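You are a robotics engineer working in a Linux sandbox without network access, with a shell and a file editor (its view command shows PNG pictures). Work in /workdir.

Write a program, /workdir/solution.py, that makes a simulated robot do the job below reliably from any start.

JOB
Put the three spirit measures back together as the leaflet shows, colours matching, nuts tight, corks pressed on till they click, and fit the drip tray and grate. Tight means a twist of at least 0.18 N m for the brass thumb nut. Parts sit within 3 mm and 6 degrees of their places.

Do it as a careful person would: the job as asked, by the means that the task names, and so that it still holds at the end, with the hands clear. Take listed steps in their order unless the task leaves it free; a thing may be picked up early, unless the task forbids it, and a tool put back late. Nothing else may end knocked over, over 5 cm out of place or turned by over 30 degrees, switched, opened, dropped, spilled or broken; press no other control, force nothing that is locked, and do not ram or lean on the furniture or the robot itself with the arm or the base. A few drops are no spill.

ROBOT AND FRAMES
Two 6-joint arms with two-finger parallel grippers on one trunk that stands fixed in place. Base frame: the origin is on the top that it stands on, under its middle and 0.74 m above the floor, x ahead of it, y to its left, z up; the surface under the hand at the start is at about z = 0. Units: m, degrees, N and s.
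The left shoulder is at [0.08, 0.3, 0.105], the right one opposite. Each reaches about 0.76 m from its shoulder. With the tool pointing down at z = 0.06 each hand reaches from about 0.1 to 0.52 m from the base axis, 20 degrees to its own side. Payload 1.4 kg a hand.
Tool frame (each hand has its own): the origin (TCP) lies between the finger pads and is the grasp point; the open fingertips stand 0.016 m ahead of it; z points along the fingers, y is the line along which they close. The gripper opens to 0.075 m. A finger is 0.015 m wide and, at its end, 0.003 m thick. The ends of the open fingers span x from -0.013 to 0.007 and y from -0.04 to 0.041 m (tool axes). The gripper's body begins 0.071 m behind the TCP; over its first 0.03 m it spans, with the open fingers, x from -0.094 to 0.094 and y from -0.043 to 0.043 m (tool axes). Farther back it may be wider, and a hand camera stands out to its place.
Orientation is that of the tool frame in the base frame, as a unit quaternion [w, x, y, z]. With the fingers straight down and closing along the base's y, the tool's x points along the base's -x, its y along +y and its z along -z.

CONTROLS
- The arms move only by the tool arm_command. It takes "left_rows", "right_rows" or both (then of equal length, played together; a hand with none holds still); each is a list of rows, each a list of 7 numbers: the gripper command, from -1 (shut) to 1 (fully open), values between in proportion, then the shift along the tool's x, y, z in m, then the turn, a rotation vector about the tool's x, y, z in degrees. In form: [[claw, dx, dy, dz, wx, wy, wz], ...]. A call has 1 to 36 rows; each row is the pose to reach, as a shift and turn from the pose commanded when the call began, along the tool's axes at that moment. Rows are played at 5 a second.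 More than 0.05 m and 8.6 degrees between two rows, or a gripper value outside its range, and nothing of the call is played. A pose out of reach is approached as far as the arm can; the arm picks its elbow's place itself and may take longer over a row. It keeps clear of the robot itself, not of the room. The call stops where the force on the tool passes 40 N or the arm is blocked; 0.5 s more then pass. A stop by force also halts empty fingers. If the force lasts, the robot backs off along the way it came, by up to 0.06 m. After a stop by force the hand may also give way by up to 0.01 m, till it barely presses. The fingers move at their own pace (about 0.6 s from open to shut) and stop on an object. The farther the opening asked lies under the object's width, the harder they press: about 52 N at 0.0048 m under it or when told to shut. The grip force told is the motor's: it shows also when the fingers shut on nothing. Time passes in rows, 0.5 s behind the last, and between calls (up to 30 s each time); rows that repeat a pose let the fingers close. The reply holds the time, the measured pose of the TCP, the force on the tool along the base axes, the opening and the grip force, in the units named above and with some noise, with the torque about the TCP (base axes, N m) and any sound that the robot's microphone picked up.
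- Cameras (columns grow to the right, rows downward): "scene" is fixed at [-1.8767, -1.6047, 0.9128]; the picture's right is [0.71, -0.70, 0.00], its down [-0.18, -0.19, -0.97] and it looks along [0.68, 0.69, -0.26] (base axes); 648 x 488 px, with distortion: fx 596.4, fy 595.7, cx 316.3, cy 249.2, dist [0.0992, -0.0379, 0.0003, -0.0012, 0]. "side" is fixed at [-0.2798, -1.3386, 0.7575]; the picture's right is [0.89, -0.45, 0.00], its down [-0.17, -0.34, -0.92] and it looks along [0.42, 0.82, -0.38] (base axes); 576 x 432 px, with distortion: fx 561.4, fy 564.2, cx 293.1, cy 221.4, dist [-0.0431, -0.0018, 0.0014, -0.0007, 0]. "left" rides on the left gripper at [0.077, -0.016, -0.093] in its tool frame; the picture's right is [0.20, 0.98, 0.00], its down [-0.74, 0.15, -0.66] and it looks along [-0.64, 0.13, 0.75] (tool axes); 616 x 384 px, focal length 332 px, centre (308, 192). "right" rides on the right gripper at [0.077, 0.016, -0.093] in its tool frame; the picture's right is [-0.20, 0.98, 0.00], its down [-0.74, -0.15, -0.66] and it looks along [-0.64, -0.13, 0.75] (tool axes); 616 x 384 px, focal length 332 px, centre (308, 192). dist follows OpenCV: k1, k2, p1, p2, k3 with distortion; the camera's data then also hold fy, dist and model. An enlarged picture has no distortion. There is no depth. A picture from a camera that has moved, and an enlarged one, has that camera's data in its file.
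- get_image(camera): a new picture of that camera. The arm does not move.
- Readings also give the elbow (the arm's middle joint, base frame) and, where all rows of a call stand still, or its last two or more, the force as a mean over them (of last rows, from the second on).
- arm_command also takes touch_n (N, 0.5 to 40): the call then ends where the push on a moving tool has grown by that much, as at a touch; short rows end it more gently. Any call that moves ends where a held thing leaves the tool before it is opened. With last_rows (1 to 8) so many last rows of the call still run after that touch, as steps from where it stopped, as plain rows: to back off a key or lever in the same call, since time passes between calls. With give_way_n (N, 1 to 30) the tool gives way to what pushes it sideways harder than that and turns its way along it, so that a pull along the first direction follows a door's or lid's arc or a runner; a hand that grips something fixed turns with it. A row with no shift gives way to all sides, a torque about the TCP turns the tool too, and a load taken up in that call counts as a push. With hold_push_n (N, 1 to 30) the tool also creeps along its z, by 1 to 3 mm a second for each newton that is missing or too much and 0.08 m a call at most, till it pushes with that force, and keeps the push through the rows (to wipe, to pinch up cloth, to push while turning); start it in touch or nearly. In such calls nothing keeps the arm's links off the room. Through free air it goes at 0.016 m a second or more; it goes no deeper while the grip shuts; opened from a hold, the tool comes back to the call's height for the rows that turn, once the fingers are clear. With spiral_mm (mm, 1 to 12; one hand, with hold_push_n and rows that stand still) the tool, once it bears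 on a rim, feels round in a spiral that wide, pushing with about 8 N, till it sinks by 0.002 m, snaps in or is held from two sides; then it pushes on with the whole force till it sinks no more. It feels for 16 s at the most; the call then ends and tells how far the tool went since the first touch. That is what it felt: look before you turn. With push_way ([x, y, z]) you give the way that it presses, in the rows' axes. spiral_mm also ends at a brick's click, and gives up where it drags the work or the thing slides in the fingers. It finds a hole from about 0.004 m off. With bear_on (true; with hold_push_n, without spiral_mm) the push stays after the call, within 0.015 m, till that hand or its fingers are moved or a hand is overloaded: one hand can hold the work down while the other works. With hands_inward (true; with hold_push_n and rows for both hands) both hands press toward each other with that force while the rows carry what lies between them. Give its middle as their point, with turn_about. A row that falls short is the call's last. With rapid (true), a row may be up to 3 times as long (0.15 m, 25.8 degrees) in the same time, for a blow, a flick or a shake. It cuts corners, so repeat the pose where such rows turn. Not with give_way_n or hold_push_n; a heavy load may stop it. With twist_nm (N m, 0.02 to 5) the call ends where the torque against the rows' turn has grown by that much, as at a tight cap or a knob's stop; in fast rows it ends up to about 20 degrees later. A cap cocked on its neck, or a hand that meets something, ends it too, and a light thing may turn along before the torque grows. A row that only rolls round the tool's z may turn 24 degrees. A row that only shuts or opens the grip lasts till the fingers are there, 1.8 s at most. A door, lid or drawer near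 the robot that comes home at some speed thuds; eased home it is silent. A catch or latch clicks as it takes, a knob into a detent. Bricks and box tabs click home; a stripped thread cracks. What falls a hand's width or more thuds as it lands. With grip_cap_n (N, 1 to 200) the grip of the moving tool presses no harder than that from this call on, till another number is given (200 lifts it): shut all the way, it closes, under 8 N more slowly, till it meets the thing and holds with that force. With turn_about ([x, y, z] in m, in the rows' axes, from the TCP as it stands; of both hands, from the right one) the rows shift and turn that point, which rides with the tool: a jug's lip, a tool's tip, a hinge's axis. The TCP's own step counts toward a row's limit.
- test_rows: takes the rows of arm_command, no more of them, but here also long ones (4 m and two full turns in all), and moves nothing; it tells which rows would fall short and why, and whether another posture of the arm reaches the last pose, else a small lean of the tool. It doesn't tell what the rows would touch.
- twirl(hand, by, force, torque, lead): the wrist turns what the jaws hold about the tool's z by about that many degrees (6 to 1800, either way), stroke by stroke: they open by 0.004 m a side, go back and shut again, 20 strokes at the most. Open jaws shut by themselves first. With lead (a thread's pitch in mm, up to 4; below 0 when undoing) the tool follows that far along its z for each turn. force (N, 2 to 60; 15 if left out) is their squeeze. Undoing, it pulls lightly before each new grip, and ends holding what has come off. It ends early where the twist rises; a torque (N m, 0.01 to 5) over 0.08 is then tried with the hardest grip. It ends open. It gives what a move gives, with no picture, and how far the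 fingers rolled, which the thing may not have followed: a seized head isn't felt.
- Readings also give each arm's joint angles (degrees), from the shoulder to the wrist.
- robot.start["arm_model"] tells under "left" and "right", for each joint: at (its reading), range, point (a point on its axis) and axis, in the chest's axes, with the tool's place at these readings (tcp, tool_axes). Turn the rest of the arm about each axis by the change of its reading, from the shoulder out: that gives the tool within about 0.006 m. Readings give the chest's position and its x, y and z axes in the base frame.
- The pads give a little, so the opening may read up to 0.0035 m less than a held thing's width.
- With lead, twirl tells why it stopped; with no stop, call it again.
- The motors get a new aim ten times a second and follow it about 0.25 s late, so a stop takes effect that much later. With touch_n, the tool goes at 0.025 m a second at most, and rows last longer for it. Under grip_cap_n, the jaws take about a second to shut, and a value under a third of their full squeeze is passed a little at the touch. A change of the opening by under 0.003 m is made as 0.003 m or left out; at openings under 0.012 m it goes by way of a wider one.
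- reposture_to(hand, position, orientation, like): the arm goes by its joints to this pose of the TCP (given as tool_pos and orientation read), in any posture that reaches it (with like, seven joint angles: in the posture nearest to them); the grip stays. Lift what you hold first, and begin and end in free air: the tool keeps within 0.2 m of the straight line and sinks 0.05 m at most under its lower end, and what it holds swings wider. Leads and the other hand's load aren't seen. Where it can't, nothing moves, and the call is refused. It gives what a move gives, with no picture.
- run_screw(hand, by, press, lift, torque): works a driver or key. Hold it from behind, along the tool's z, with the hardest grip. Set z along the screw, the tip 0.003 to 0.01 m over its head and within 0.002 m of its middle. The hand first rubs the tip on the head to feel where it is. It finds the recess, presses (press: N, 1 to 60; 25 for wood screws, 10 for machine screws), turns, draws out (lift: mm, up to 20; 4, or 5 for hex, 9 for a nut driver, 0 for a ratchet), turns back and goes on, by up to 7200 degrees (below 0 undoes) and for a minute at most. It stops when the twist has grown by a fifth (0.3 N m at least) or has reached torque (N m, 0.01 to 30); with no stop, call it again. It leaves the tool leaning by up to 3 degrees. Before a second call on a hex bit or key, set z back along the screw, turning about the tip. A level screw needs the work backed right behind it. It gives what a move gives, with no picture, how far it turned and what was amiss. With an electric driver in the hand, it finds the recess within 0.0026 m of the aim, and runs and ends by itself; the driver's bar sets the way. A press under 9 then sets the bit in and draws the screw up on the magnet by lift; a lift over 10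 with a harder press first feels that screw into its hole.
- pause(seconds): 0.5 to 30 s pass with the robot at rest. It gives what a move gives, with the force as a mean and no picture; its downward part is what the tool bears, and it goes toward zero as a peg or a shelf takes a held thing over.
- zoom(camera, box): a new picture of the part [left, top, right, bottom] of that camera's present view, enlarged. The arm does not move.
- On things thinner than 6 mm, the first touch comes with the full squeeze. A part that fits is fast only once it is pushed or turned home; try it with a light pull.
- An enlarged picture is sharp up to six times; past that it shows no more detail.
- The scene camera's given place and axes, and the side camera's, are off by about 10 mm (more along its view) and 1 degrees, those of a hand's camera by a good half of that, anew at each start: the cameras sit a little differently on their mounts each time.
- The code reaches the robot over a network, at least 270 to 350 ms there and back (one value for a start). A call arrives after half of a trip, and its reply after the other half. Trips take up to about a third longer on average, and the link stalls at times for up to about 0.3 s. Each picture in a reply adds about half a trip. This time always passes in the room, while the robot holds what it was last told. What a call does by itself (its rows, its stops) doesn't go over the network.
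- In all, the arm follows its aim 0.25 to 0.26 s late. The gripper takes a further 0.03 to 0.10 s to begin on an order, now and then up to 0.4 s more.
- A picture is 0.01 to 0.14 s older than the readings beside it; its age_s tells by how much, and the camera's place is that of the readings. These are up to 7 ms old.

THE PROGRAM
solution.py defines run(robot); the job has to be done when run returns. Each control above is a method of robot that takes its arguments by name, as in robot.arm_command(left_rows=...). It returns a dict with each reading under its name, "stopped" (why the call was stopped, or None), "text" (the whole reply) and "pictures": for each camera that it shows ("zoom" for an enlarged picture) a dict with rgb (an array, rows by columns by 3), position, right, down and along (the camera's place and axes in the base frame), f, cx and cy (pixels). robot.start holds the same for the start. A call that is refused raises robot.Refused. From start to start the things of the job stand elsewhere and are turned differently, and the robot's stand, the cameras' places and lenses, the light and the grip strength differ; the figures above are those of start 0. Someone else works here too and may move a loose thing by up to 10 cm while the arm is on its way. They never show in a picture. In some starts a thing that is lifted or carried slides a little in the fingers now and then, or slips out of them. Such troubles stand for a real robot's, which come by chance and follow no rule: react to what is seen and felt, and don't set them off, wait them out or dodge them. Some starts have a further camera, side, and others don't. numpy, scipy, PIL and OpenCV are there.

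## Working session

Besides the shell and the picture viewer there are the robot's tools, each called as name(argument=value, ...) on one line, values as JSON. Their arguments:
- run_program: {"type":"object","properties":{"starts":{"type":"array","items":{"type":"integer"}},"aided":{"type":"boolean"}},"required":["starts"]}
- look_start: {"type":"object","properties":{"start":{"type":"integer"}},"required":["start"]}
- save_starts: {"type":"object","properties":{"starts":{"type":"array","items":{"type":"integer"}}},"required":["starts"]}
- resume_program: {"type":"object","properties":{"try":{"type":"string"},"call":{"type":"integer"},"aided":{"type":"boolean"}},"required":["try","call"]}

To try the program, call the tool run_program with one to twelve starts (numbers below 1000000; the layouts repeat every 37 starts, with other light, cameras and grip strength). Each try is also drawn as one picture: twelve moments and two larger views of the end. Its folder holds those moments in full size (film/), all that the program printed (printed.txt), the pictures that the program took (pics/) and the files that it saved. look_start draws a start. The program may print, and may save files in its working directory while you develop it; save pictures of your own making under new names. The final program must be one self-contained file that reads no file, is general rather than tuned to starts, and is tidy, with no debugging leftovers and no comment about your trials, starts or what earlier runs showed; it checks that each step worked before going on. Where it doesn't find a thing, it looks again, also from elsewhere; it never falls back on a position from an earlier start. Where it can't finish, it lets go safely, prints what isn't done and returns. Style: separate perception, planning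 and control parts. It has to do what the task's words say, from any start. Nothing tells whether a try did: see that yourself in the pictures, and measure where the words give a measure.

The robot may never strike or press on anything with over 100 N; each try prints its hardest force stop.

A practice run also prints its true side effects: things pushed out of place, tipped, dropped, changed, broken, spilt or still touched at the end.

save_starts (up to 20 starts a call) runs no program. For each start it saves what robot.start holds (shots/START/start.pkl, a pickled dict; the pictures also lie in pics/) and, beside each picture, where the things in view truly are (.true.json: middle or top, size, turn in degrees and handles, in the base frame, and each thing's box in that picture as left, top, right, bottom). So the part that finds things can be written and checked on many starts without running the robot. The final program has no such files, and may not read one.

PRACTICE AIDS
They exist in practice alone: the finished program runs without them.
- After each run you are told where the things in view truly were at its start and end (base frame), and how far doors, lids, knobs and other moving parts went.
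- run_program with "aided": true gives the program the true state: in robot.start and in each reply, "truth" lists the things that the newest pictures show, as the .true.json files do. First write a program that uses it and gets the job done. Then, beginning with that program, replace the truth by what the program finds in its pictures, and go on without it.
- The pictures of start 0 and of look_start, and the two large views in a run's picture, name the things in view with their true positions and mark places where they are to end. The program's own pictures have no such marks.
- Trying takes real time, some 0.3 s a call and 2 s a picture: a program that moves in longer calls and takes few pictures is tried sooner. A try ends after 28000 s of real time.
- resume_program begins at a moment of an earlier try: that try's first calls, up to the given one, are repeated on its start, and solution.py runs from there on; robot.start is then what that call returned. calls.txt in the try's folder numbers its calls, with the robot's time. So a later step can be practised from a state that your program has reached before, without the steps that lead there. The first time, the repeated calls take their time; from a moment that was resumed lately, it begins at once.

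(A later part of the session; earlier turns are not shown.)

```bash
cd /workdir; cat src/find.py src/scene.py
```

```text
# ---------------------------------------------------------------- perception: finding things on the table
# A tint is log(red / green) and log(blue / green); pictures carry it as the difference from the table's.

GREY = np.array([0.17, 0.11])
HUES = {'red': (-19, 15), 'orange': (-49, -19), 'tan': (-67, -49), 'yellow': (-105, -67),
        'green': (-165, -125), 'blue': (105, 155)}
BAND_TINTS = {'red': unit([1.1, 0.0]), 'green': unit([-0.56, -0.42]), 'yellow': unit([0.37, -0.97])}
OPAQUE = [RING, FLOAT, NUT, CORK, *HEADS.values()]
RESTING = np.array([0.01, 0.01, 0.004, 0.015, 0.015, 0.25])      # how far a part may lie from where it was spotted


def tint_of(rgb):
    tone = np.log(cv2.GaussianBlur(np.asarray(rgb, np.float32), (0, 0), 1.0) + 5)
    return tone[..., 0:3:2] - tone[..., 1:2]


def table_tint(rgb):
    """The commonest greenish tint of a picture."""
    tints, middle = tint_of(rgb).reshape(-1, 2), np.array([-0.14, -0.12], np.float32)
    for radius in (0.12, 0.09, 0.06):
        middle = np.median(tints[np.linalg.norm(tints - middle, axis=1) < radius], axis=0)
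    return middle


def bare_mask(picture):
    return (np.linalg.norm(picture.tint, axis=2) < 0.085) & (picture.blocked == 0)


def has_colour(tints, colour):
    red, blue = np.moveaxis(tints - GREY, -1, 0)
    hue, (low, high) = np.degrees(np.arctan2(blue, red)), HUES[colour]
    return (hue > low) & (hue <= high) & (np.hypot(red, blue) > (0.33 if colour == 'green' else 0.2))


def disc(radius):
    return cv2.getStructuringElement(cv2.MORPH_ELLIPSE, (2 * radius + 1, 2 * radius + 1))


class Part:
    """A part as it was seen; the larger 'trust', the better the sighting; 'sure' after a close look."""

    def __init__(self, kind, pose, trust=1.0):
        self.kind, self.pose, self.trust, self.sure = kind, pose, trust, False

    @property
    def middle(self):
        return self.pose @ self.kind.middle

    @property
    def upright(self):
        return abs(self.pose.R[2, 2]) > 0.7

    def at_rest(self):
        """The same part in the nearest way of resting on a level top."""
        rest = max(self.kind.rests, key=lambda rest: -abs(rest.R[2, 2] - self.pose.R[2, 2]))
        if self.kind.round:
            yaw = 0.0 if self.upright else heading_of(self.pose.R[:, 2])
        else:
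            yaw = heading_of(self.pose.R[:, 0])
        R = about(2, yaw) @ rest.R
        return Part(self.kind, Pose(self.middle - R @ self.kind.middle, R), self.trust)


def relatives(kind):
    """The kinds that this one may be mistaken for from afar."""
    if kind in TUBES.values():
        return list(TUBES.values())
    return [other for other in OPAQUE + [TRAY, GRATE] if other.colour == kind.colour]


def within_reach(point):
    return 0.06 < min(np.linalg.norm((point - base)[:2]) for base in ARM_BASE.values()) < 0.72


def turned_about(pose, pivot, degrees):
    return [pose.nudged(np.r_[0, 0, 0, 0, 0, np.radians(turn)], pivot) for turn in degrees]


def resting(rest, point, yaw=0.0):
    return Pose((point[0], point[1], 0), about(2, yaw)) @ rest


def resting_at(picture, pixel, kind, rest, yaw=0.0):
    """The pose of a part on the table whose middle shows at that pixel."""
    return resting(rest, picture.on_level(pixel, (rest @ kind.middle)[2]), yaw)


def ways_to_rest(kind, step=np.pi / 6):
    """Each rest with the yaws that look different."""
    lying = [(rest, np.arange(0, 2 * np.pi, step) if abs(rest.R[2, 2]) < 0.5 else [0.0]) for rest in kind.rests]
    return [(rest, yaw) for rest, yaws in lying for yaw in yaws]


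def tints_at(picture, points):
    """The tints at those of the points that show."""
    pixels = picture.project(points)
    return picture.sample(picture.tint, pixels[None])[0][picture.shows(pixels)]


def band_share(picture, kind, pose):
    """From 0 to 1: how clearly the near side of a tube shows bands of its colour in their places."""
    around = heading_of(pose.inv() @ picture.camera.p) + np.linspace(-1.0, 1.0, 11)
    ring = np.c_[np.cos(around), np.sin(around), 0 * around] * kind.half_size[0]
    shares = []
    for z in (np.mean(BAND), kind.height - np.mean(BAND)):
        band, below, above = (tints_at(picture, pose @ (ring + (z + dz) * UP)) for dz in (0, -0.008, 0.008))
        if min(len(band), len(below), len(above)) > 2:
            contrast = np.median(band, axis=0) - np.median(np.vstack([below, above]), axis=0)
            shares.append(np.clip((3 * contrast @ BAND_TINTS[kind.colour] - 2 * np.linalg.norm(contrast)) / 0.06, 0, 1))
    return np.mean(shares) if shares else 0.0


def colour_share(picture, kind, pose):
    """From 0 to 1: how much of an opaque part shows its colour."""
    tints = tints_at(picture, pose @ (kind.middle + (kind.hull - kind.middle) * (0.8, 0.8, 0.5)))
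    return min(1.0, has_colour(tints, kind.colour).mean() / 0.6) if len(tints) else 0.0


def outline_mask(picture, kind, pose, grow=0.0):
    """The pixels that a part covers, when it is grown on all sides."""
    pixels = picture.project(pose @ (kind.hull + grow * unit(kind.hull - kind.middle) + grow * np.sign(kind.hull) * (not kind.round)))
    mask = np.zeros_like(picture.blocked)
    cv2.fillConvexPoly(mask, cv2.convexHull(pixels.clip(-2e4, 2e4).round().astype(np.int32)), 1)
    return (mask > 0) & (picture.blocked == 0)


def lies_free(picture, kind, pose):
    """From 0 to 1: whether there is table round the part, and whether that shows through it if it is a tube."""
    inside, off_table = outline_mask(picture, kind, pose), np.linalg.norm(picture.tint, axis=2)
    rim = outline_mask(picture, kind, pose, 0.012) & ~outline_mask(picture, kind, pose, 0.004)
    if not inside.any() or not rim.any():
        return 0.0
    clear = np.mean(off_table[inside] < 0.1)
    return np.clip(min(np.mean(off_table[rim] < 0.085) - 0.5, clear - 0.2 if kind in TUBES.values() else 0.7 - clear) / 0.3, 0, 1)


def likeness(picture, kind, fit):
    """From 0 to 1: how well the fitted part agrees with the picture in edges and in colour."""
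    if fit.count < 12 or kind.colour is None:
        return fit.support * (fit.count >= 12)
    return fit.support * (0.5 + 0.5 * (band_share if kind in TUBES.values() else colour_share)(picture, kind, fit.pose))


def fit_part(picture, kind, pose, reach, spread=RESTING, turns=(0,)):
    middle = pose @ kind.middle
    fit = fit_shape([picture], kind.shape, pose, spread, middle, reach, turned_about(pose, middle, turns), blur=0.0012)
    return Part(kind, fit.pose, likeness(picture, kind, fit))


def identify(picture, part, kinds):
    """Of those kinds, the one that explains a close picture of a spotted part best, with its pose."""
    def attempts(kind, rest):
        if not kind.round:
            return [fit_part(picture, kind, part.pose, 0.025, turns=range(-6, 7, 2))]
        lying = abs(rest.R[2, 2]) < 0.5
        return [fit_part(picture, kind, resting(rest, part.middle, yaw), 0.02 + kind.height / 4, turns=range(-40, 41, 10) if lying else (0,))
                for yaw in np.arange(4 if lying else 1) * np.pi / 2]

    options = [option for kind in kinds for option in attempts(kind, kind.rests[kind is CORK])]
    if max(option.trust for option in options) < 0.72:
        options += [option for kind in kinds for rest in kind.rests if rest is not kind.rests[kind is CORK]
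                    for option in attempts(kind, rest)]
    return max(options, key=lambda option: option.trust).at_rest()


def seek_over(picture, kind, goal, highest):
    """The part that has been left at its goal, or hangs over it, up to so high and perhaps askew."""
    spread = [0.003, 0.003, 0.01, 0.2, 0.2, 0.05] if kind.round else [0.01, 0.01, 0.006, 0.1, 0.05, 0.05]
    options = []
    for height in np.arange(0, highest, 0.012):
        level = goal.raised(height)
        middle = level @ kind.middle
        askew = [level.nudged(np.r_[0, 0, 0, tilt * np.cos(way), tilt * np.sin(way), 0], middle)
                 for tilt in (0.2, 0.4) for way in np.arange(8) * np.pi / 4]
        for starts in ([level], askew if kind.round else turned_about(level, middle, range(-8, 9, 2))):
            fit = fit_shape([picture], kind.shape, level, spread, middle, 0.008 if kind.round else 0.02, starts, 0.0012)
            options.append(Part(kind, fit.pose, likeness(picture, kind, fit)))
    return max(options, key=lambda part: part.trust)


def opaque_parts(picture):
    """The coloured parts that lie free in the picture, told apart by hue and outline."""
    bare, found = bare_mask(picture), []
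    for colour in HUES:
        mask = cv2.morphologyEx(has_colour(picture.tint, colour).astype(np.uint8), cv2.MORPH_OPEN, disc(1))
        for contour in cv2.findContours(mask, cv2.RETR_EXTERNAL, cv2.CHAIN_APPROX_NONE)[0]:
            outline = cv2.convexHull(contour)[:, 0].astype(np.float32)
            moments = cv2.moments(outline)
            if moments['m00'] < 40:
                continue
            pixel = np.array([moments['m10'], moments['m01']]) / moments['m00']
            outward = unit(contour[:, 0] - pixel)
            around = contour[:, 0] + 5 * outward
            if picture.ray(pixel)[2] > -0.3 or picture.shows(around).mean() < 0.8:
                continue
            if picture.sample(bare.astype(np.uint8), around[None]).mean() < 0.4:
                continue
            options = []
            for kind in (kind for kind in OPAQUE if kind.colour == colour):
                for rest, yaw in ways_to_rest(kind):
                    pose = resting_at(picture, pixel, kind, rest, yaw)
                    model = cv2.convexHull(picture.project(pose @ kind.hull).astype(np.float32))
                    shared = cv2.intersectConvexConvex(outline, model)[0]
                    overlap = shared / (moments['m00'] + cv2.contourArea(model) - shared)
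                    usual = rest is kind.rests[kind is CORK]
                    options.append(Part(kind, pose, overlap - 0.08 * (not usual)))
            found.append(max(options, key=lambda part: part.trust))
    return [part for part in found if part.trust > 0.62 and within_reach(part.middle)]


def tube_parts(picture, kinds, toppled):
    """The tubes of those kinds in the picture: fine lines on the table that fit a tube's outline and bands."""
    detail = np.linalg.norm(cv2.GaussianBlur(picture.tone, (0, 0), 0.6) - cv2.GaussianBlur(picture.tone, (0, 0), 2.5), axis=2)
    solid = ((np.linalg.norm(picture.tint, axis=2) > 0.1) | (picture.blocked > 0)).astype(np.uint8)
    free = cv2.dilate(cv2.morphologyEx(solid, cv2.MORPH_OPEN, disc(4)), disc(5)) == 0
    if not free.any():
        return []
    size = 0.012 * picture.f / picture.camera.p[2]
    lines = cv2.GaussianBlur(np.minimum(detail - np.median(detail[free]), 0.04) * free, (0, 0), size)
    v, u = np.nonzero((lines == cv2.dilate(lines, disc(int(size)))) & (lines > 0.004))
    found = []
    for pixel in np.c_[u, v][np.argsort(-lines[v, u])][:8]:
        if picture.ray(pixel)[2] < -0.4 and within_reach(picture.on_level(pixel, 0.03)):
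            options = [fit_part(picture, kind, resting_at(picture, pixel, kind, Pose()), 0.025) for kind in kinds]
            options += [fit_part(picture, kind, resting_at(picture, pixel, kind, kind.rests[1], yaw), 0.03, turns=range(-25, 26, 10))
                        for kind in kinds if toppled for yaw in np.arange(3) * np.pi / 3]
            found.append(max(options, key=lambda part: part.trust))
            found[-1].trust *= lies_free(picture, found[-1].kind, found[-1].pose)
    return [part for part in found if part.trust > 0.2]


class Ground:
    """The table from above, put together from pictures: where it was seen bare, and where only covered."""

    def __init__(self, frame, low, high, step):
        self.frame, self.low, self.step = frame, np.array(low), step
        x, y = np.meshgrid(np.arange(low[0], high[0], step), np.arange(low[1], high[1], step), indexing='ij')
        self.points = frame @ np.stack([x, y, 0 * x], axis=-1)
        self.bare, self.grey = np.zeros((2,) + x.shape, bool)

    def take_in(self, pictures):
        for picture in pictures:
            pixels = picture.project(self.points)
            shown, tint = picture.shows(pixels), picture.sample(picture.tint, pixels)
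            self.bare |= shown & (np.linalg.norm(tint, axis=2) < 0.085)
            self.grey |= shown & (np.linalg.norm(tint - GREY, axis=2) < 0.14)
        self.grey &= ~self.bare

    def cells(self, points):
        index = np.round(((self.frame.inv() @ points)[..., :2] - self.low) / self.step).astype(int)
        return tuple(np.moveaxis(np.clip(index, 0, np.subtract(self.bare.shape, 1)), -1, 0))

    def near(self, point, radius):
        return np.linalg.norm(self.points[..., :2] - point[:2], axis=2) < radius

    def slabs(self, half_size, count):
        """The likeliest poses of a grey rectangle that has bare table round it, the best first."""
        margin = int((np.hypot(*half_size) + 0.03) / self.step)
        x, y = np.mgrid[-margin:margin + 1, -margin:margin + 1] * self.step
        grey, bare = self.grey.astype(np.float32), self.bare.astype(np.float32)
        yaws, scores = np.radians(np.arange(0, 180, 4)), []
        for yaw in yaws:
            out = np.maximum(np.abs(x * np.cos(yaw) + y * np.sin(yaw)) - half_size[0],
                             np.abs(y * np.cos(yaw) - x * np.sin(yaw)) - half_size[1])
            inside, rim = ((mask / mask.sum()).astype(np.float32) for mask in (out < -0.006, (out > 0.004) & (out < 0.022)))
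            scores.append(np.minimum(cv2.filter2D(grey - bare, -1, inside), cv2.filter2D(bare - grey, -1, rim) + 0.15))
        best, poses = np.max(scores, axis=0), []
        for base in ARM_BASE.values():
            best[self.near(base, 0.09)] = -1
        while len(poses) < count and best.max() > 0.3:
            cell = np.unravel_index(best.argmax(), best.shape)
            poses.append(Pose(self.points[cell], about(2, yaws[np.argmax([score[cell] for score in scores])])))
            best[self.near(self.points[cell], 0.1)] = -1
        return poses


def clearest(pictures, points, count):
    """The pictures that show the points best."""
    def merit(picture):
        return picture.shows(picture.project(points)).mean() - 0.5 * np.linalg.norm(picture.camera.p - points.mean(0))
    return sorted(pictures, key=merit, reverse=True)[:count]


def ground_of(pictures):
    ground = Ground(Pose(), (-0.3, -0.85), (0.85, 0.85), 0.005)
    ground.take_in(pictures)
    return ground


def find_station(pictures):
    """How well the station fits one hand's pictures, and its pose in them."""
    middle, half = np.add(PLATE_LOW, PLATE_HIGH) / 2 * (1, 1, 0), np.subtract(PLATE_HIGH, PLATE_LOW)[:2] / 2
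    shape, found = base_shape(), [(0.0, None)]
    for slab in ground_of(pictures).slabs(half, 2):
        for pose in turned_about(slab @ Pose(-middle), slab.p, (0, 180)):
            for picture in clearest(pictures, pose @ shape.rows[::20, :3], 2):
                fit = fit_shape([picture], shape, pose, [0.03, 0.03, 0.02, 0.06, 0.06, 0.3], reach=0.04, blur=0.006,
                                starts=turned_about(pose, slab.p, range(-20, 21, 4)))
                found.append((fit.support * min(1, fit.count / 400), fit.pose))
    return max(found, key=lambda pair: pair[0])


def long_parts(pictures):
    """The tray and the grate, as far as the pictures show them."""
    found = []
    for slab in ground_of(pictures).slabs((0.025, 0.108), 4):
        for picture in clearest(pictures, slab @ (TRAY.cells * (1.3, 1.1, 1)), 2):
            part = max((fit_part(picture, kind, slab, 0.02, turns=range(-8, 9, 2)) for kind in (TRAY, GRATE)),
                       key=lambda part: part.trust)
            shown = picture.shows(picture.project(part.pose @ part.kind.cells)).mean()
            part.trust *= shown * lies_free(picture, part.kind, part.pose)
            found.append(part)
    return [part for part in found if part.trust > 0.45]


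class Room:
    """What stands on and behind the table besides the job's things, as a field of distances.

    Whatever hides the table is taken to rise steeply from its front edge; behind the table stands the wall."""

    STEP, STEEPNESS, LOW_THING = 0.01, 3.3, 0.03

    def __init__(self, station):
        self.ground = Ground(station, (-0.9, -1.1), (0.7, 1.2), self.STEP)
        self.known, self.height, self.field = np.zeros_like(self.ground.bare), None, None
        self.known[self.ground.cells(station @ np.mgrid[-0.1:0.09:0.02, -0.14:0.15:0.02, 0:1].reshape(3, -1).T)] = True

    def take_in(self, pictures, parts):
        ground = self.ground
        ground.take_in(pictures)
        for part in parts:
            self.known[ground.cells(part.pose @ part.kind.cells)] = True
        clear = ndimage.binary_opening(ground.bare, disc(1)) | ndimage.binary_dilation(self.known, disc(3))
        for point in (np.zeros(3), *ARM_BASE.values()):
            clear |= ground.near(point, 0.13)
        row = np.arange(len(clear))[:, None]
        last_clear = np.maximum.accumulate(np.where(clear, row, -1), axis=0)
        height = np.where(last_clear < 0, 0, (row - last_clear) * self.STEP * self.STEEPNESS)
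        self.height = np.maximum(ndimage.grey_opening(height, size=(1, 6)), height.clip(None, self.LOW_THING))
        back = last_clear[-1]
        self.height[int(np.median(back[back > np.percentile(back, 90) - 8])):] = 1
        free = (np.arange(70) + 0.5) * self.STEP > self.height[..., None]
        self.field = ((ndimage.distance_transform_edt(free) - 0.7) * self.STEP).astype(np.float32)

    def distance(self, points):
        cells = (self.ground.frame.inv() @ points - (*self.ground.low, self.STEP / 2)) / self.STEP
        return ndimage.map_coordinates(self.field, cells.T, order=1, mode='nearest')


# ---------------------------------------------------------------- perception: what is where

KIT_RADIUS = 0.64           # farther from the station, things belong to other jobs


def overlap(one, other):
    """Whether two sightings claim the same place."""
    if one.kind.round and other.kind.round:
        return np.linalg.norm((one.middle - other.middle)[:2]) < 0.03
    a, b = ((part.pose @ part.kind.cells)[:, :2] for part in (one, other))
    return np.linalg.norm(a[:, None] - b, axis=2).min() < 0.008


def is_gone(picture, part):
    """Whether the picture shows bare table where an opaque part was."""
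    shown = picture.shows(picture.project(part.pose @ part.kind.hull)).mean()
    if part.kind in TUBES.values() or shown < (1 if part.kind.round else 0.5):
        return False
    return bare_mask(picture)[outline_mask(picture, part.kind, part.pose, 0.004)].mean() > 0.95


class Scene:
    """The station with what is fitted to it, the loose parts and the room."""

    def __init__(self):
        self.calibration = Calibration()
        self.fitted = []                # kind, place
        self.loose = []
        self.dismissed = []             # sightings that a close look did not bear out
        self.fallen = set()             # kinds that may lie toppled
        self.room = None

    @property
    def station(self):
        return self.calibration.station

    def goal(self, kind, place):
        return self.station @ goal_of(kind, place)

    def station_shape(self):
        shape = base_shape()
        for kind, place in self.fitted:
            shape.include(kind.shape, goal_of(kind, place).p, weight=0.35)
        return shape

    def locate_station(self, pictures, pivot=None):
        """Fits the station to pictures from one posture, learns from that and corrects their cameras."""
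        calibration, hand, reading = self.calibration, pictures[0].hand, pictures[0].reading
        pivot = self.station @ (0, 0, 0.1) if pivot is None else pivot
        spread, shape = calibration.spread(hand, reading, pivot), self.station_shape()
        doubt = np.sqrt(np.diag(spread))
        turns = (0, -3, 3, -6, 6) if doubt[5] > 0.025 else (0,)
        fit = fit_shape(pictures, shape, self.station, spread, pivot, min(0.08, 3 * doubt[:3].max() + 0.002),
                        turned_about(self.station, pivot, turns), np.clip(doubt[:3].max(), 0.0015, 0.006))
        found = fit.support > (0.5 if doubt[:3].max() > 0.005 else 0.45) and fit.count > 40
        note('  station', hand, 'doubt', doubt[:3] * 1000, 'shift', fit.pose.offset_from(self.station, pivot) * np.repeat((1000, 57.3), 3), round(fit.support, 2), fit.count)
        if found:
            calibration.learn(hand, reading, fit)
            self.correct(pictures)
        return found

    def correct(self, pictures):
        for picture in pictures:
            picture.camera = self.calibration.camera(picture.hand, picture.reading)

    def on_station(self, point):
        local = (self.station.inv() @ point)[:2]
        return (local > PLATE_LOW[:2]).all() and (local < PLATE_HIGH[:2]).all()

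    def without_station(self, picture):
        """A copy of the picture in which the station and the trunk count as hidden."""
        rods = [corners_of((-0.005, y - 0.005, 0.07), (0.005, y + 0.005, ROD_TOP[colour])) for colour, y in ROD_Y.items()]
        bodies = [corners_of(PLATE_LOW, PLATE_HIGH), corners_of(BEAM_LOW, BEAM_HIGH), *rods]
        bodies += [goal_of(kind, place) @ kind.hull for kind, place in self.fitted]
        return picture.without(corners_of((-0.035, -0.035, 0), (0.035, 0.035, 0.1)), *(self.station @ body for body in bodies))

    def missing(self, kinds):
        """Those of the kinds of which not all parts are fitted or have been seen from near."""
        known = [kind for kind, _ in self.fitted] + [part.kind for part in self.loose if part.sure]
        return [kind for kind in kinds if known.count(kind) < NEEDED[kind]]

    def sightings_in(self, pictures):
        tubes, found = self.missing(TUBES.values()), []
        for picture in pictures:
            for part in opaque_parts(picture) + (tube_parts(picture, tubes, self.fallen & set(tubes)) if tubes else []):
                part.trust *= min(1.0, 0.4 / np.linalg.norm(part.middle - picture.camera.p))
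                found.append(part)
        for hand in {picture.hand for picture in pictures if self.missing((TRAY, GRATE))}:
            found += long_parts([picture for picture in pictures if picture.hand == hand])
        return [part.at_rest() for part in found
                if not self.on_station(part.middle) and np.linalg.norm(part.middle - self.station.p) < KIT_RADIUS
                and not any(overlap(part, other) and other.kind in relatives(part.kind) for other in self.dismissed)]

    def take_in(self, pictures):
        """Brings the list of loose parts up to date with wide pictures."""
        pictures = [self.without_station(picture) for picture in pictures]
        self.loose = [part for part in self.loose if not any(is_gone(picture, part) for picture in pictures)]
        fresh = []
        for part in sorted(self.sightings_in(pictures), key=lambda part: -part.trust):
            same = [other for other in self.loose if other.sure and overlap(part, other)]
            if not same and not any(overlap(part, other) for other in fresh):
                fresh.append(part)
        self.loose = fresh + [part for part in self.loose if not any(overlap(part, other) for other in fresh)]

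    def candidates(self, kind):
        """The loose parts that are or may be of this kind, the likeliest first."""
        parts = [part for part in self.loose if part.kind is kind or part.kind in relatives(kind) and not part.sure]
        return sorted(parts, key=lambda part: (part.kind is not kind, 0.5 * np.linalg.norm(part.middle - self.station.p) - part.trust))

    def misfit(self, part, place):
        """How far a part is from its place: sideways and in height (m), and how much it is tilted (radians)."""
        goal = self.goal(part.kind, place)
        reach = np.array([[0, 0, 0]] if part.kind.round else [[0, 0.1, 0], [0, -0.1, 0]]) + part.kind.middle
        ends = goal.inv() @ (part.pose @ reach)
        ends = ends[np.argsort(-ends[:, 1])] - reach
        return np.linalg.norm(ends[:, :2], axis=1).max(), ends[np.abs(ends[:, 2]).argmax(), 2], np.arccos(part.pose.R[2, 2].clip(-1, 1))

    def sits_right(self, part, place):
        """Whether a part is in its place; a nut or a cork may still have to be driven home."""
        aside, over, tilt = self.misfit(part, place)
        spare = 0.009 if part.kind in (NUT, CORK) else 0.0
        return aside < 0.0032 and -0.004 < over < 0.003 + spare and tilt < np.radians(9 if spare else 6)
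```

```bash
cd /workdir; cat src/coll.py src/plan.py
```

```text
# ---------------------------------------------------------------- planning: room and paths

FINGER_BALLS = np.array([       # x, distance outside the pad, z, radius (tool axes)
    [-0.003, 0.0015, 0.012, 0.004], [-0.005, 0.002, 0.005, 0.005], [-0.012, 0.002, -0.002, 0.005],
    [-0.003, 0.002, -0.003, 0.005], [-0.006, 0.004, -0.013, 0.007], [-0.020, 0.004, -0.015, 0.007],
    [-0.007, 0.008, -0.029, 0.010], [-0.028, 0.008, -0.031, 0.010], [-0.008, 0.011, -0.047, 0.013],
    [-0.032, 0.011, -0.047, 0.013], [-0.052, 0.011, -0.049, 0.013], [-0.009, 0.012, -0.066, 0.015],
    [-0.034, 0.012, -0.066, 0.015], [-0.058, 0.012, -0.066, 0.015], [-0.080, 0.012, -0.070, 0.015]])
BODY_BALLS = np.array(
    [[x, y, -0.086, 0.017] for x in (-0.011, -0.034, -0.057, -0.079) for y in (-0.028, 0.0, 0.028)]
    + [[-0.044, 0.0, z, 0.032] for z in (-0.115, -0.14, -0.166)])
CAMERA_BALLS = np.array([[0.0, 0.003, -0.122, 0.008], [0.02, 0.007, -0.117, 0.008], [0.04, 0.011, -0.112, 0.008],
                         [0.06, 0.014, -0.107, 0.008], [0.085, 0.018, -0.103, 0.022]])
TRUNK_POSTS = [(0.0, 0.0, 0.049, 0.042), (0.0, 0.0, 0.041, 0.1)]
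TRUNK_BALLS = np.array([[-0.37 * z, 0.0, 0.1 + z, 0.026] for z in np.arange(0, 0.45, 0.025)] + [[-0.13, 0.0, 0.63, 0.1]])
ARM_RADIUS = 0.044          # of the base column and the upper arm, as the hand has to respect them


def hand_balls(hand, gap, load=None):
    """Balls (x, y, z, radius) in the tool frame that cover the hand and what it holds."""
    finger = FINGER_BALLS + (0, gap / 2, 0, 0)
    balls = [finger, finger * (1, -1, 1, 1), BODY_BALLS, CAMERA_BALLS * (1, side_of(hand), 1, 1)]
    return np.vstack(balls if load is None else balls + [load])


def arm_balls(hand, q, balls):
    """Centres (n, m, 3) and radii (m) of the hand's balls and of those that cover the arm, for postures (n, 6)."""
    (shoulder, elbow, wrist, swing, tcp), axes = arm_frames(hand, q)
    crook = elbow + axes[2] @ (0.04, 0, 0.06)
    links = [(shoulder + (elbow - shoulder) * t, 0.04) for t in (0.4, 0.6, 0.8, 1.0)]
    links += [(crook + (wrist - crook) * t, 0.036) for t in (0.0, 0.25, 0.5, 0.75, 1.0)]
    links += [((wrist + swing) / 2, 0.038), (swing + axes[3] @ (0, 0, 0.055), 0.036)]
    centres = np.concatenate([tcp[:, None] + balls[:, :3] @ axes[4].swapaxes(1, 2),
                              np.stack([centre for centre, _ in links], axis=1)], axis=1)
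    return centres, np.r_[balls[:, 3], [radius for _, radius in links]]


def own_clearance(hand, q, centres, radii):
    """The least gap between the hand's balls and the arm's own base column and upper arm."""
    places, axes = arm_frames(hand, q)
    along, rel = axes[1][:, None, :, 2], centres - places[0][:, None]
    upper = np.linalg.norm(rel - along * (rel * along).sum(-1, keepdims=True).clip(0, UPPER_ARM[2]), axis=-1)
    rel = centres - ARM_BASE[hand]
    column = np.linalg.norm(rel - UP * rel[..., 2:].clip(None, 0), axis=-1)
    return (np.minimum(upper, column) - radii).min(1) - ARM_RADIUS


class Obstacles:
    """The room and the upright cylinders, boxes and balls that an arm has to keep clear of."""

    def __init__(self, room=None):
        self.room, self.posts, self.boxes, self.balls = room, list(TRUNK_POSTS), [], TRUNK_BALLS

    def add_post(self, x, y, radius, top):
        self.posts.append((x, y, radius, top))

    def add_box(self, pose, low, high):
        self.boxes.append((pose, np.add(low, high) / 2, np.subtract(high, low) / 2))

    def distance(self, points):
        """From each point (..., 3) to the nearest obstacle."""
        shape, points = points.shape[:-1], points.reshape(-1, 3).astype(np.float32)
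        x, y, radius, top = np.array(self.posts, np.float32).T
        out, up = np.hypot(points[:, :1] - x, points[:, 1:2] - y) - radius, points[:, 2:] - top
        nearest = (np.hypot(out.clip(0), up.clip(0)) + np.maximum(out, up).clip(None, 0)).min(1)
        for pose, middle, half in self.boxes:
            out = np.abs((points - pose.p) @ pose.R - middle) - half
            nearest = np.minimum(nearest, np.linalg.norm(out.clip(0), axis=1) + out.max(1).clip(None, 0))
        centres, radii = self.balls[:, :3].astype(np.float32), self.balls[:, 3].astype(np.float32)
        squared = (points ** 2).sum(1)[:, None] - 2 * points @ centres.T + (centres ** 2).sum(1)
        nearest = np.minimum(nearest, (np.sqrt(squared.clip(0)) - radii).min(1))
        if self.room:
            nearest = np.minimum(nearest, self.room.distance(points))
        return nearest.reshape(shape)

    def clearance(self, hand, q, balls, table_margin=0.0):
        """The least gap between the arm and the obstacles or the table, for postures (n, 6).

        Near the fingertips the table counts as table_margin farther away, so that they may go down to it."""
        q = np.atleast_2d(q)
        valid = joint_room(q) > 0
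        gaps = np.full(len(q), -1.0)
        if valid.any():
            centres, radii = arm_balls(hand, q[valid], balls)
            near_tips = np.r_[balls[:, 2] > -0.035, np.zeros(len(radii) - len(balls), bool)]
            above_table = centres[..., 2] + table_margin * near_tips
            gaps[valid] = np.minimum((np.minimum(self.distance(centres), above_table) - radii).min(1),
                                     own_clearance(hand, q[valid], centres[:, :len(balls)], balls[:, 3]))
        return gaps


JOINT_LEVER = np.array([0.45, 0.45, 0.35, 0.3, 0.3, 0.25])     # rough travel of the hand (m) per radian


def travel(a, b):
    return np.linalg.norm((np.asarray(b) - a) * JOINT_LEVER, axis=-1)


def plan_path(hand, start, goal, obstacles, balls, margin=0.025):
    """Corners of a joint path from start to goal. Close to its ends it may be as tight as they are."""
    ends = np.clip([start, goal], JOINT_LOW + 1e-3, JOINT_HIGH - 1e-3)
    allowed = np.minimum(obstacles.clearance(hand, ends, balls), margin) - 0.002

    def is_free(a, b):
        q = np.linspace(a, b, int(travel(a, b) / 0.012) + 2)
        need = np.minimum(margin, np.minimum(allowed[0] + 0.15 * travel(ends[0], q), allowed[1] + 0.15 * travel(ends[1], q)))
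        return (obstacles.clearance(hand, q, balls) >= need).all()

    def shortened(path):
        kept = [0]
        while kept[-1] < len(path) - 1:
            kept.append(next(j for j in range(len(path) - 1, kept[-1], -1)
                             if j == kept[-1] + 1 or is_free(path[kept[-1]], path[j])))
        return [path[i] for i in kept]

    if is_free(*ends):
        return list(ends)
    random = np.random.default_rng(0)
    middle = ends.mean(0)
    lifts = [np.radians([0, -s, -e, 0, 0, 0]) for s, e in ((12, 0), (12, 12), (30, 0), (25, 20), (45, 5))]
    routes = [[middle + lift] for lift in lifts] + [[ends[0] + a, ends[1] + b] for a in lifts for b in lifts]
    routes += [[end + lift] for end in ends for lift in lifts]
    for route in sorted(([ends[0], *via, ends[1]] for via in routes), key=lambda r: travel(r[:-1], r[1:]).sum()):
        if all(is_free(a, b) for a, b in zip(route, route[1:])):
            return shortened(route)
    trees = [[[ends[0]]], [[ends[1]]]]
    for attempt in range(1200):
        grown, other = trees[attempt % 2], trees[1 - attempt % 2]
        aim = ends[0] + random.uniform(-0.2, 1.2) * (ends[1] - ends[0]) + random.normal(size=6) * 0.5
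        branch = min(grown, key=lambda b: travel(b[-1], aim))
        tip = branch[-1] + (aim - branch[-1]) * min(1, 0.12 / travel(branch[-1], aim))
        if is_free(branch[-1], tip):
            grown.append(branch + [tip])
            link = min(other, key=lambda b: travel(b[-1], tip))
            if is_free(tip, link[-1]):
                path = grown[-1] + link[::-1]
                return shortened(path[::-1] if attempt % 2 else path)
    return None


# ---------------------------------------------------------------- planning: grasps, strokes and views

PARKED = (-40, -35, 5, 84, 0, 0)
FINGER_ROOM, RELEASE_ROOM, STAND_OFF, LIFT = 0.016, 0.012, 0.055, 0.05
MOST_STRAIN, RELAY_COST = 12, 2.5
STROKE_STEP = np.radians(2.5)
STIFFNESS = np.array([80, 80, 80, 10, 10, 10.0])        # of the joints (N m per radian)


def obstacles_in(scene, hand, without=None, bare=None):
    """All that is in an arm's way while the other is parked, but for one loose part and for what is at one place."""
    obstacles, station, other = Obstacles(scene.room), scene.station, other_than(hand)
    centres, radii = arm_balls(other, mirrored(other, PARKED)[None], hand_balls(other, FULL_OPENING)[::4])
    obstacles.balls = np.vstack([obstacles.balls, np.c_[centres[0], radii + 0.02]])
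    obstacles.add_post(*ARM_BASE[other][:2], 0.05, 0.15)
    if scene.room is None:
        return obstacles
    obstacles.add_box(station, np.subtract(PLATE_LOW, (0, 0, 0.01)), (*PLATE_HIGH[:2], PLATE_HIGH[2] if bare == 'front' else RIB_TOP))
    obstacles.add_box(station, (*BEAM_LOW[:2], 0), BEAM_HIGH)
    for colour, y in ROD_Y.items():
        obstacles.add_box(station, (-0.052, y - 0.004, 0.046), (0, y + 0.004, 0.066))
        obstacles.add_post(*(station @ (0, y, 0))[:2], 0.004 * (colour != bare), ROD_TOP[colour])
        obstacles.add_post(*(station @ (0, y, 0))[:2], SEAT_RADIUS * (colour != bare), SEAT_TOP)
    fitted = [Part(kind, scene.goal(kind, place)) for kind, place in scene.fitted if place != bare]
    for part in fitted + [part for part in scene.loose if part is not without]:
        kind = part.kind
        if kind.round and part.upright:
            obstacles.add_post(*part.middle[:2], kind.half_size[0], part.middle[2] + kind.height / 2)
        else:
            obstacles.add_box(part.pose, (*-kind.half_size, 0), (*kind.half_size, kind.height))
    return obstacles


def backed(tool, distance):
    return tool @ Pose((0, 0, -distance))


def strain(hand, stages, obstacles, openings):
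    """For arrays of tool poses, one array for each stage of a move: how cramped the move is (inf if impossible)."""
    postures = [inverse(hand, stage.p, stage.R) for stage in stages]
    room = np.min([np.fmin(joint_room(q), np.degrees(q[..., 2]) + 72) for q in postures], axis=0)
    level = np.abs(stages[0].R[..., 2, 1]) < 0.1
    gap = np.where((room > 0) & level, 1.0, 0.0)
    for opening, q in itertools.product(np.unique(openings), postures):
        live = (gap > 0) & (openings == opening)
        if live.any():
            gap[live] = np.minimum(gap[live], obstacles.clearance(hand, q[live], hand_balls(hand, opening), 0.02))
    return np.where(gap > 0, (0.008 / gap.clip(1e-4)) ** 2 + (7 / room.clip(0.1)) ** 2, np.inf)


def tools_for(kind, pose, grasps):
    """The tool poses for all of a part's symmetries (rows) and the grasps (columns)."""
    return (pose @ kind.symmetries)[:, None] @ grasps


def table_strain(hand, kind, pose, grasps, obstacles):
    """For taking a part from where it lies or setting it down there."""
    tools = tools_for(kind, pose, grasps)
    cost = strain(hand, [tools, backed(tools, STAND_OFF), tools.raised(LIFT)], obstacles, kind.width_in(grasps) + FINGER_ROOM)
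    lowest = np.minimum(*((tools @ Pose(corner)).p[..., 2] for corner in FINGER_TIP)) - (pose @ kind.hull)[:, 2].min()
    return np.where(lowest > 0.0005, cost, np.inf)


def rims_of(kind, place):
    """The heights over its place at which a part can catch on the way down, each with the height it goes on to."""
    foot = goal_of(kind, place).p[2]
    if not kind.round:
        return [(RIB_TOP - foot if kind is TRAY else TRAY.height - TRAY_FLOOR, 0.0)]
    top, seat = ROD_TOP[place] - foot, SEAT_TOP - foot
    if kind in TUBES.values():
        return [(seat + FLOAT.height, seat + 0.007), (seat, 0.0)]
    if kind in HEADS.values():
        return [(top, SPIGOT + 0.007), (SPIGOT, 0.0)]
    return [{RING: (seat, 0.002), FLOAT: (top, 0.003), NUT: (top, NUT_REST), CORK: (top, 0.001)}[kind]]


def way_in(hand, kind, place, station):
    """The poses through which a part is brought to its place. A ring goes over its rod aslant."""
    goal = station @ goal_of(kind, place)
    if not kind.round:
        over = rims_of(kind, place)[0][0] + 0.006
        return [goal @ Pose(offset) for offset in ((-0.016, 0, 0.07), (-0.016, 0, over), (0, 0, over), (0, 0, 0))]
    top = ROD_TOP[place] - goal.p[2]
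    if kind is RING:
        aslant = turn_by(0.42 * unit(np.cross(goal.p - ARM_BASE[hand], UP)))
        return [Pose(goal.p + (top + 0.02) * UP, aslant @ goal.R), goal.raised(top - 0.05), goal.raised(0.005)]
    return [goal.raised(top + 0.014), goal.raised(max(0.0, top - 0.06) if kind is FLOAT else 0.0)]


def fitting_strain(hand, kind, place, grasps, station, obstacles):
    """For bringing a part to its place and leaving it there."""
    stages = [tools_for(kind, pose, grasps) for pose in way_in(hand, kind, place, station)[::-1]]
    return strain(hand, stages + [backed(stages[0], 0.04)], obstacles, kind.width + (0.01 if kind.round else 0.006))


def lean_of(grasps):
    return np.arctan2(-grasps.R[..., 2, 0], -grasps.R[..., 2, 2])


def dislike(kind):
    """For each grasp, how far its lean is from the one that serves that kind best."""
    best = np.radians({RING: -25, CORK: 75, TRAY: 0, GRATE: 0}.get(kind, 25))
    return 0.6 * (1 - np.exp(-(wrap(lean_of(kind.grasps) - best) / 0.4) ** 2))


class Move:
    """One pick: the hand, the tool in the part's frame, and where the part is set down if not in its place."""

    def __init__(self, cost, hand, grasp, relay=None):
        self.cost, self.hand, self.grasp, self.relay = cost, hand, grasp, relay


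def best_move(hand, kind, taking, leaving, relay=None, extra=0.0):
    total = sum(np.where(cost < MOST_STRAIN, cost, np.inf).min(0) for cost in (taking, leaving)) + dislike(kind)
    grasp = total.argmin()
    return Move(total[grasp] + extra, hand, kind.symmetries[taking[:, grasp].argmin()] @ kind.grasps[grasp], relay)


def free_poses(scene, kind, obstacles, rests, count=8):
    """Ways to lay a part between the arms, where there is bare table with room round it."""
    points = np.mgrid[0.12:0.52:0.02, -0.34:0.35:0.02, 0.02:0.03].reshape(3, -1).T
    ground = scene.room.ground
    room = obstacles.distance(points * (1, 1, 0.3)).clip(None, 0.08) - kind.half_size.min()
    merit = room - 0.12 * np.linalg.norm((points[:, :2] - (0.3, 0)) * (0.6, 1), axis=1)
    merit[(room < 0.02) | ~ndimage.binary_closing(ground.bare, disc(3))[ground.cells(points)]] = -np.inf
    ways = ways_to_rest(kind) if kind.round else [(kind.rests[0], yaw) for yaw in np.arange(6) * np.pi / 6]
    poses = []
    for _ in range(count):
        if np.isfinite(merit.max()):
            spot = points[merit.argmax()]
            poses += [resting(rest, spot, yaw) for rest, yaw in ways if any(rest is wanted for wanted in rests)]
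            merit[np.linalg.norm(points - spot, axis=1) < 0.06] = -np.inf
    return [pose for pose in poses if obstacles.distance(pose @ kind.hull + 0.005 * UP).min() > 0.012]


def plan_move(scene, part, place):
    """The best next pick toward fitting a part: straight to its place, or to where it can be taken anew."""
    kind, grasps, loose = part.kind, part.kind.grasps, part in scene.loose
    table = {hand: obstacles_in(scene, hand, part, None if loose else place) for hand in HANDS}
    lying = part.pose if scene.on_station(part.middle) else part.pose.raised(-(part.pose @ kind.hull)[:, 2].min())
    taking = {hand: table_strain(hand, kind, lying, grasps, table[hand]) for hand in HANDS}
    fitting = {hand: fitting_strain(hand, kind, place, grasps, scene.station, obstacles_in(scene, hand, part, place))
               for hand in HANDS}
    moves = [best_move(hand, kind, taking[hand], fitting[hand]) for hand in HANDS]
    able = [hand for hand in HANDS if taking[hand].min() < MOST_STRAIN]
    if loose and able and min(move.cost for move in moves) > RELAY_COST + 1:
        rests = kind.rests[:1] if kind is not CORK and part.pose.R[2, 2] > 0.7 else kind.rests
        for pose in free_poses(scene, kind, table[able[0]], rests):
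            there = {hand: table_strain(hand, kind, pose, grasps, table[hand]) for hand in HANDS}
            onward = min(best_move(hand, kind, there[hand], fitting[hand]).cost for hand in HANDS)
            onward = min(onward, 30 + 10 * np.linalg.norm(pose.p - scene.station.p))
            moves += [best_move(hand, kind, taking[hand], there[hand], pose, onward + RELAY_COST) for hand in able]
    best = min(moves, key=lambda move: move.cost)
    return best if np.isfinite(best.cost) else None


def plan_laying(hand, held, poses, obstacles):
    """The tool's pose that lays the held part in the handiest of these poses, or None."""
    kind, grasp = held.kind, Pose.stack([held.pose.inv()])
    options = []
    for pose in poses:
        tools = tools_for(kind, pose, grasp)[:, 0]
        cost = strain(hand, [tools, backed(tools, 0.045), tools.raised(LIFT)], obstacles, kind.width_in(grasp) + RELEASE_ROOM)
        options.append((cost.min(), tools[cost.argmin()]))
    cost, tool = min(options, key=lambda option: option[0], default=(np.inf, None))
    return tool if np.isfinite(cost) else None


def plan_stroke(scene, place):
    """The hand that can turn a nut farthest at one go, and its tool's poses on the way, in the nut's frame."""
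    goal, options = scene.goal(NUT, place), []
    for hand, lean in itertools.product(HANDS, np.radians([35, 40, 45, 50])):
        turns = heading_of(goal.R.T @ (goal.p - ARM_BASE[hand])) + STROKE_STEP * np.arange(44, -45, -1)
        grasps = Pose(np.zeros((len(turns), 3)), about(2, turns)) @ grasp_at((0, 0, 0), 0, lean, 0)
        stages = [(goal @ grasps).raised(height) for height in (0.003, 0.012)]
        runs, count = ndimage.label(strain(hand, stages, obstacles_in(scene, hand, bare=place), NUT.width + RELEASE_ROOM) < 2)
        options += [(np.sum(runs == run) - 5 * lean, hand, grasps[runs == run]) for run in range(1, count + 1)]
    return max(options, key=lambda option: option[0], default=(0, None, []))[1:]


def yielding(hand, q, force):
    """How far each joint has to be commanded ahead for the fingertips to press down with that force."""
    down = -force * UP
    return jacobian(hand, q).T @ np.r_[down, np.cross(forward(hand, q).R @ FINGER_TIP[0], down)] / STIFFNESS


def plan_press(scene, place):
    """The hand that presses a cork home best, and its tool's pose with the fingertips at the cork's foot."""
    goal, options = scene.goal(CORK, place), []
    for hand in HANDS:
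        turn, lean = np.radians(np.mgrid[-60:61:10, 10:61:2.5].reshape(2, -1))
        tools = Pose(np.tile(goal.p, (len(lean), 1)), tool_axes(heading_of(goal.p - ARM_BASE[hand]) + turn, lean))
        tools = tools @ Pose(-FINGER_TIP[0])
        stages = [tools.raised(CORK.height + height) for height in (-0.004, 0.025)]
        cost = strain(hand, stages, obstacles_in(scene, hand, bare=place), 0.004)
        for i in np.flatnonzero(cost < MOST_STRAIN):
            q = inverse(hand, stages[0].p[i], tools.R[i])
            ahead = yielding(hand, q, 25)
            options.append((cost[i] + 6 * np.abs(ahead).max() + max(0, -joint_room(q + ahead)) / 2, hand, goal.inv() @ tools[i]))
    return min(options, key=lambda option: option[0], default=(0, None, None))[1:]


def plan_retreat(hand, tool, obstacles, balls, distance):
    """The tool's pose that far back or up, whichever leaves the arm more room on the way, or None."""
    options = []
    for upward in (0, 0.5, 1):
        way = unit(upward * UP - (1 - upward) * tool.R[:, 2]) * distance
        q = inverse(hand, tool.p + way * np.linspace(0.25, 1, 4)[:, None], tool.R)
        if (joint_room(q) > 0).all():
            options.append((obstacles.clearance(hand, q, balls, 0.02).clip(None, 0.006).mean() - 0.001 * upward, tool.shifted(way)))
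    return max(options, key=lambda option: option[0], default=(0, None))[1]


def view_posture(hand, point, start, obstacles, balls, distance=0.27, elevation=60, azimuth=None, seed=0):
    """A posture from which the camera has the point in free view, just clear of the fingertips, and its cost."""
    random, count, mount = np.random.default_rng(seed), 2500, nominal_mount(hand)
    around = random.uniform(-np.pi, np.pi, count) if azimuth is None else azimuth + random.normal(size=count) * 0.25
    up = np.radians(elevation + 12 * random.normal(size=count)).clip(0.3, 1.5)
    scale = np.exp(0.15 * random.normal(size=count))
    eyes = point + (distance * scale)[:, None] * np.c_[np.cos(around) * np.cos(up), np.sin(around) * np.cos(up), np.sin(up)]
    R = (about(2, around) @ about(1, -np.pi / 2 - up) @ about(2, random.uniform(-np.pi, np.pi, count))
         @ turn_between(unit([0, -0.18, 1]), UP) @ mount.R.T)
    q = inverse(hand, eyes - R @ mount.p, R)
    cost = ((up - np.radians(elevation)) / 0.3) ** 2 + (np.log(scale) / 0.2) ** 2 + 2 * travel(start, q)
    if azimuth is not None:
        cost += (wrap(around - azimuth) / 0.3) ** 2
    order = np.argsort(np.where((joint_room(q) > 5) & (q[:, 2] > -1.1), cost, np.inf))[:200]
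    order = order[(joint_room(q[order]) > 5) & (obstacles.clearance(hand, q[order], balls) > 0.035)]
    if not len(order):
        return None, np.inf
    rays = point + unit(eyes[order] - point)[:, None] * np.arange(0.06, distance - 0.03, 0.015)[:, None]
    cost = cost[order] + 6 * (1 - obstacles.distance(rays).min(1) / 0.025).clip(0, 1.5)
    return q[order[cost.argmin()]], cost.min()
```

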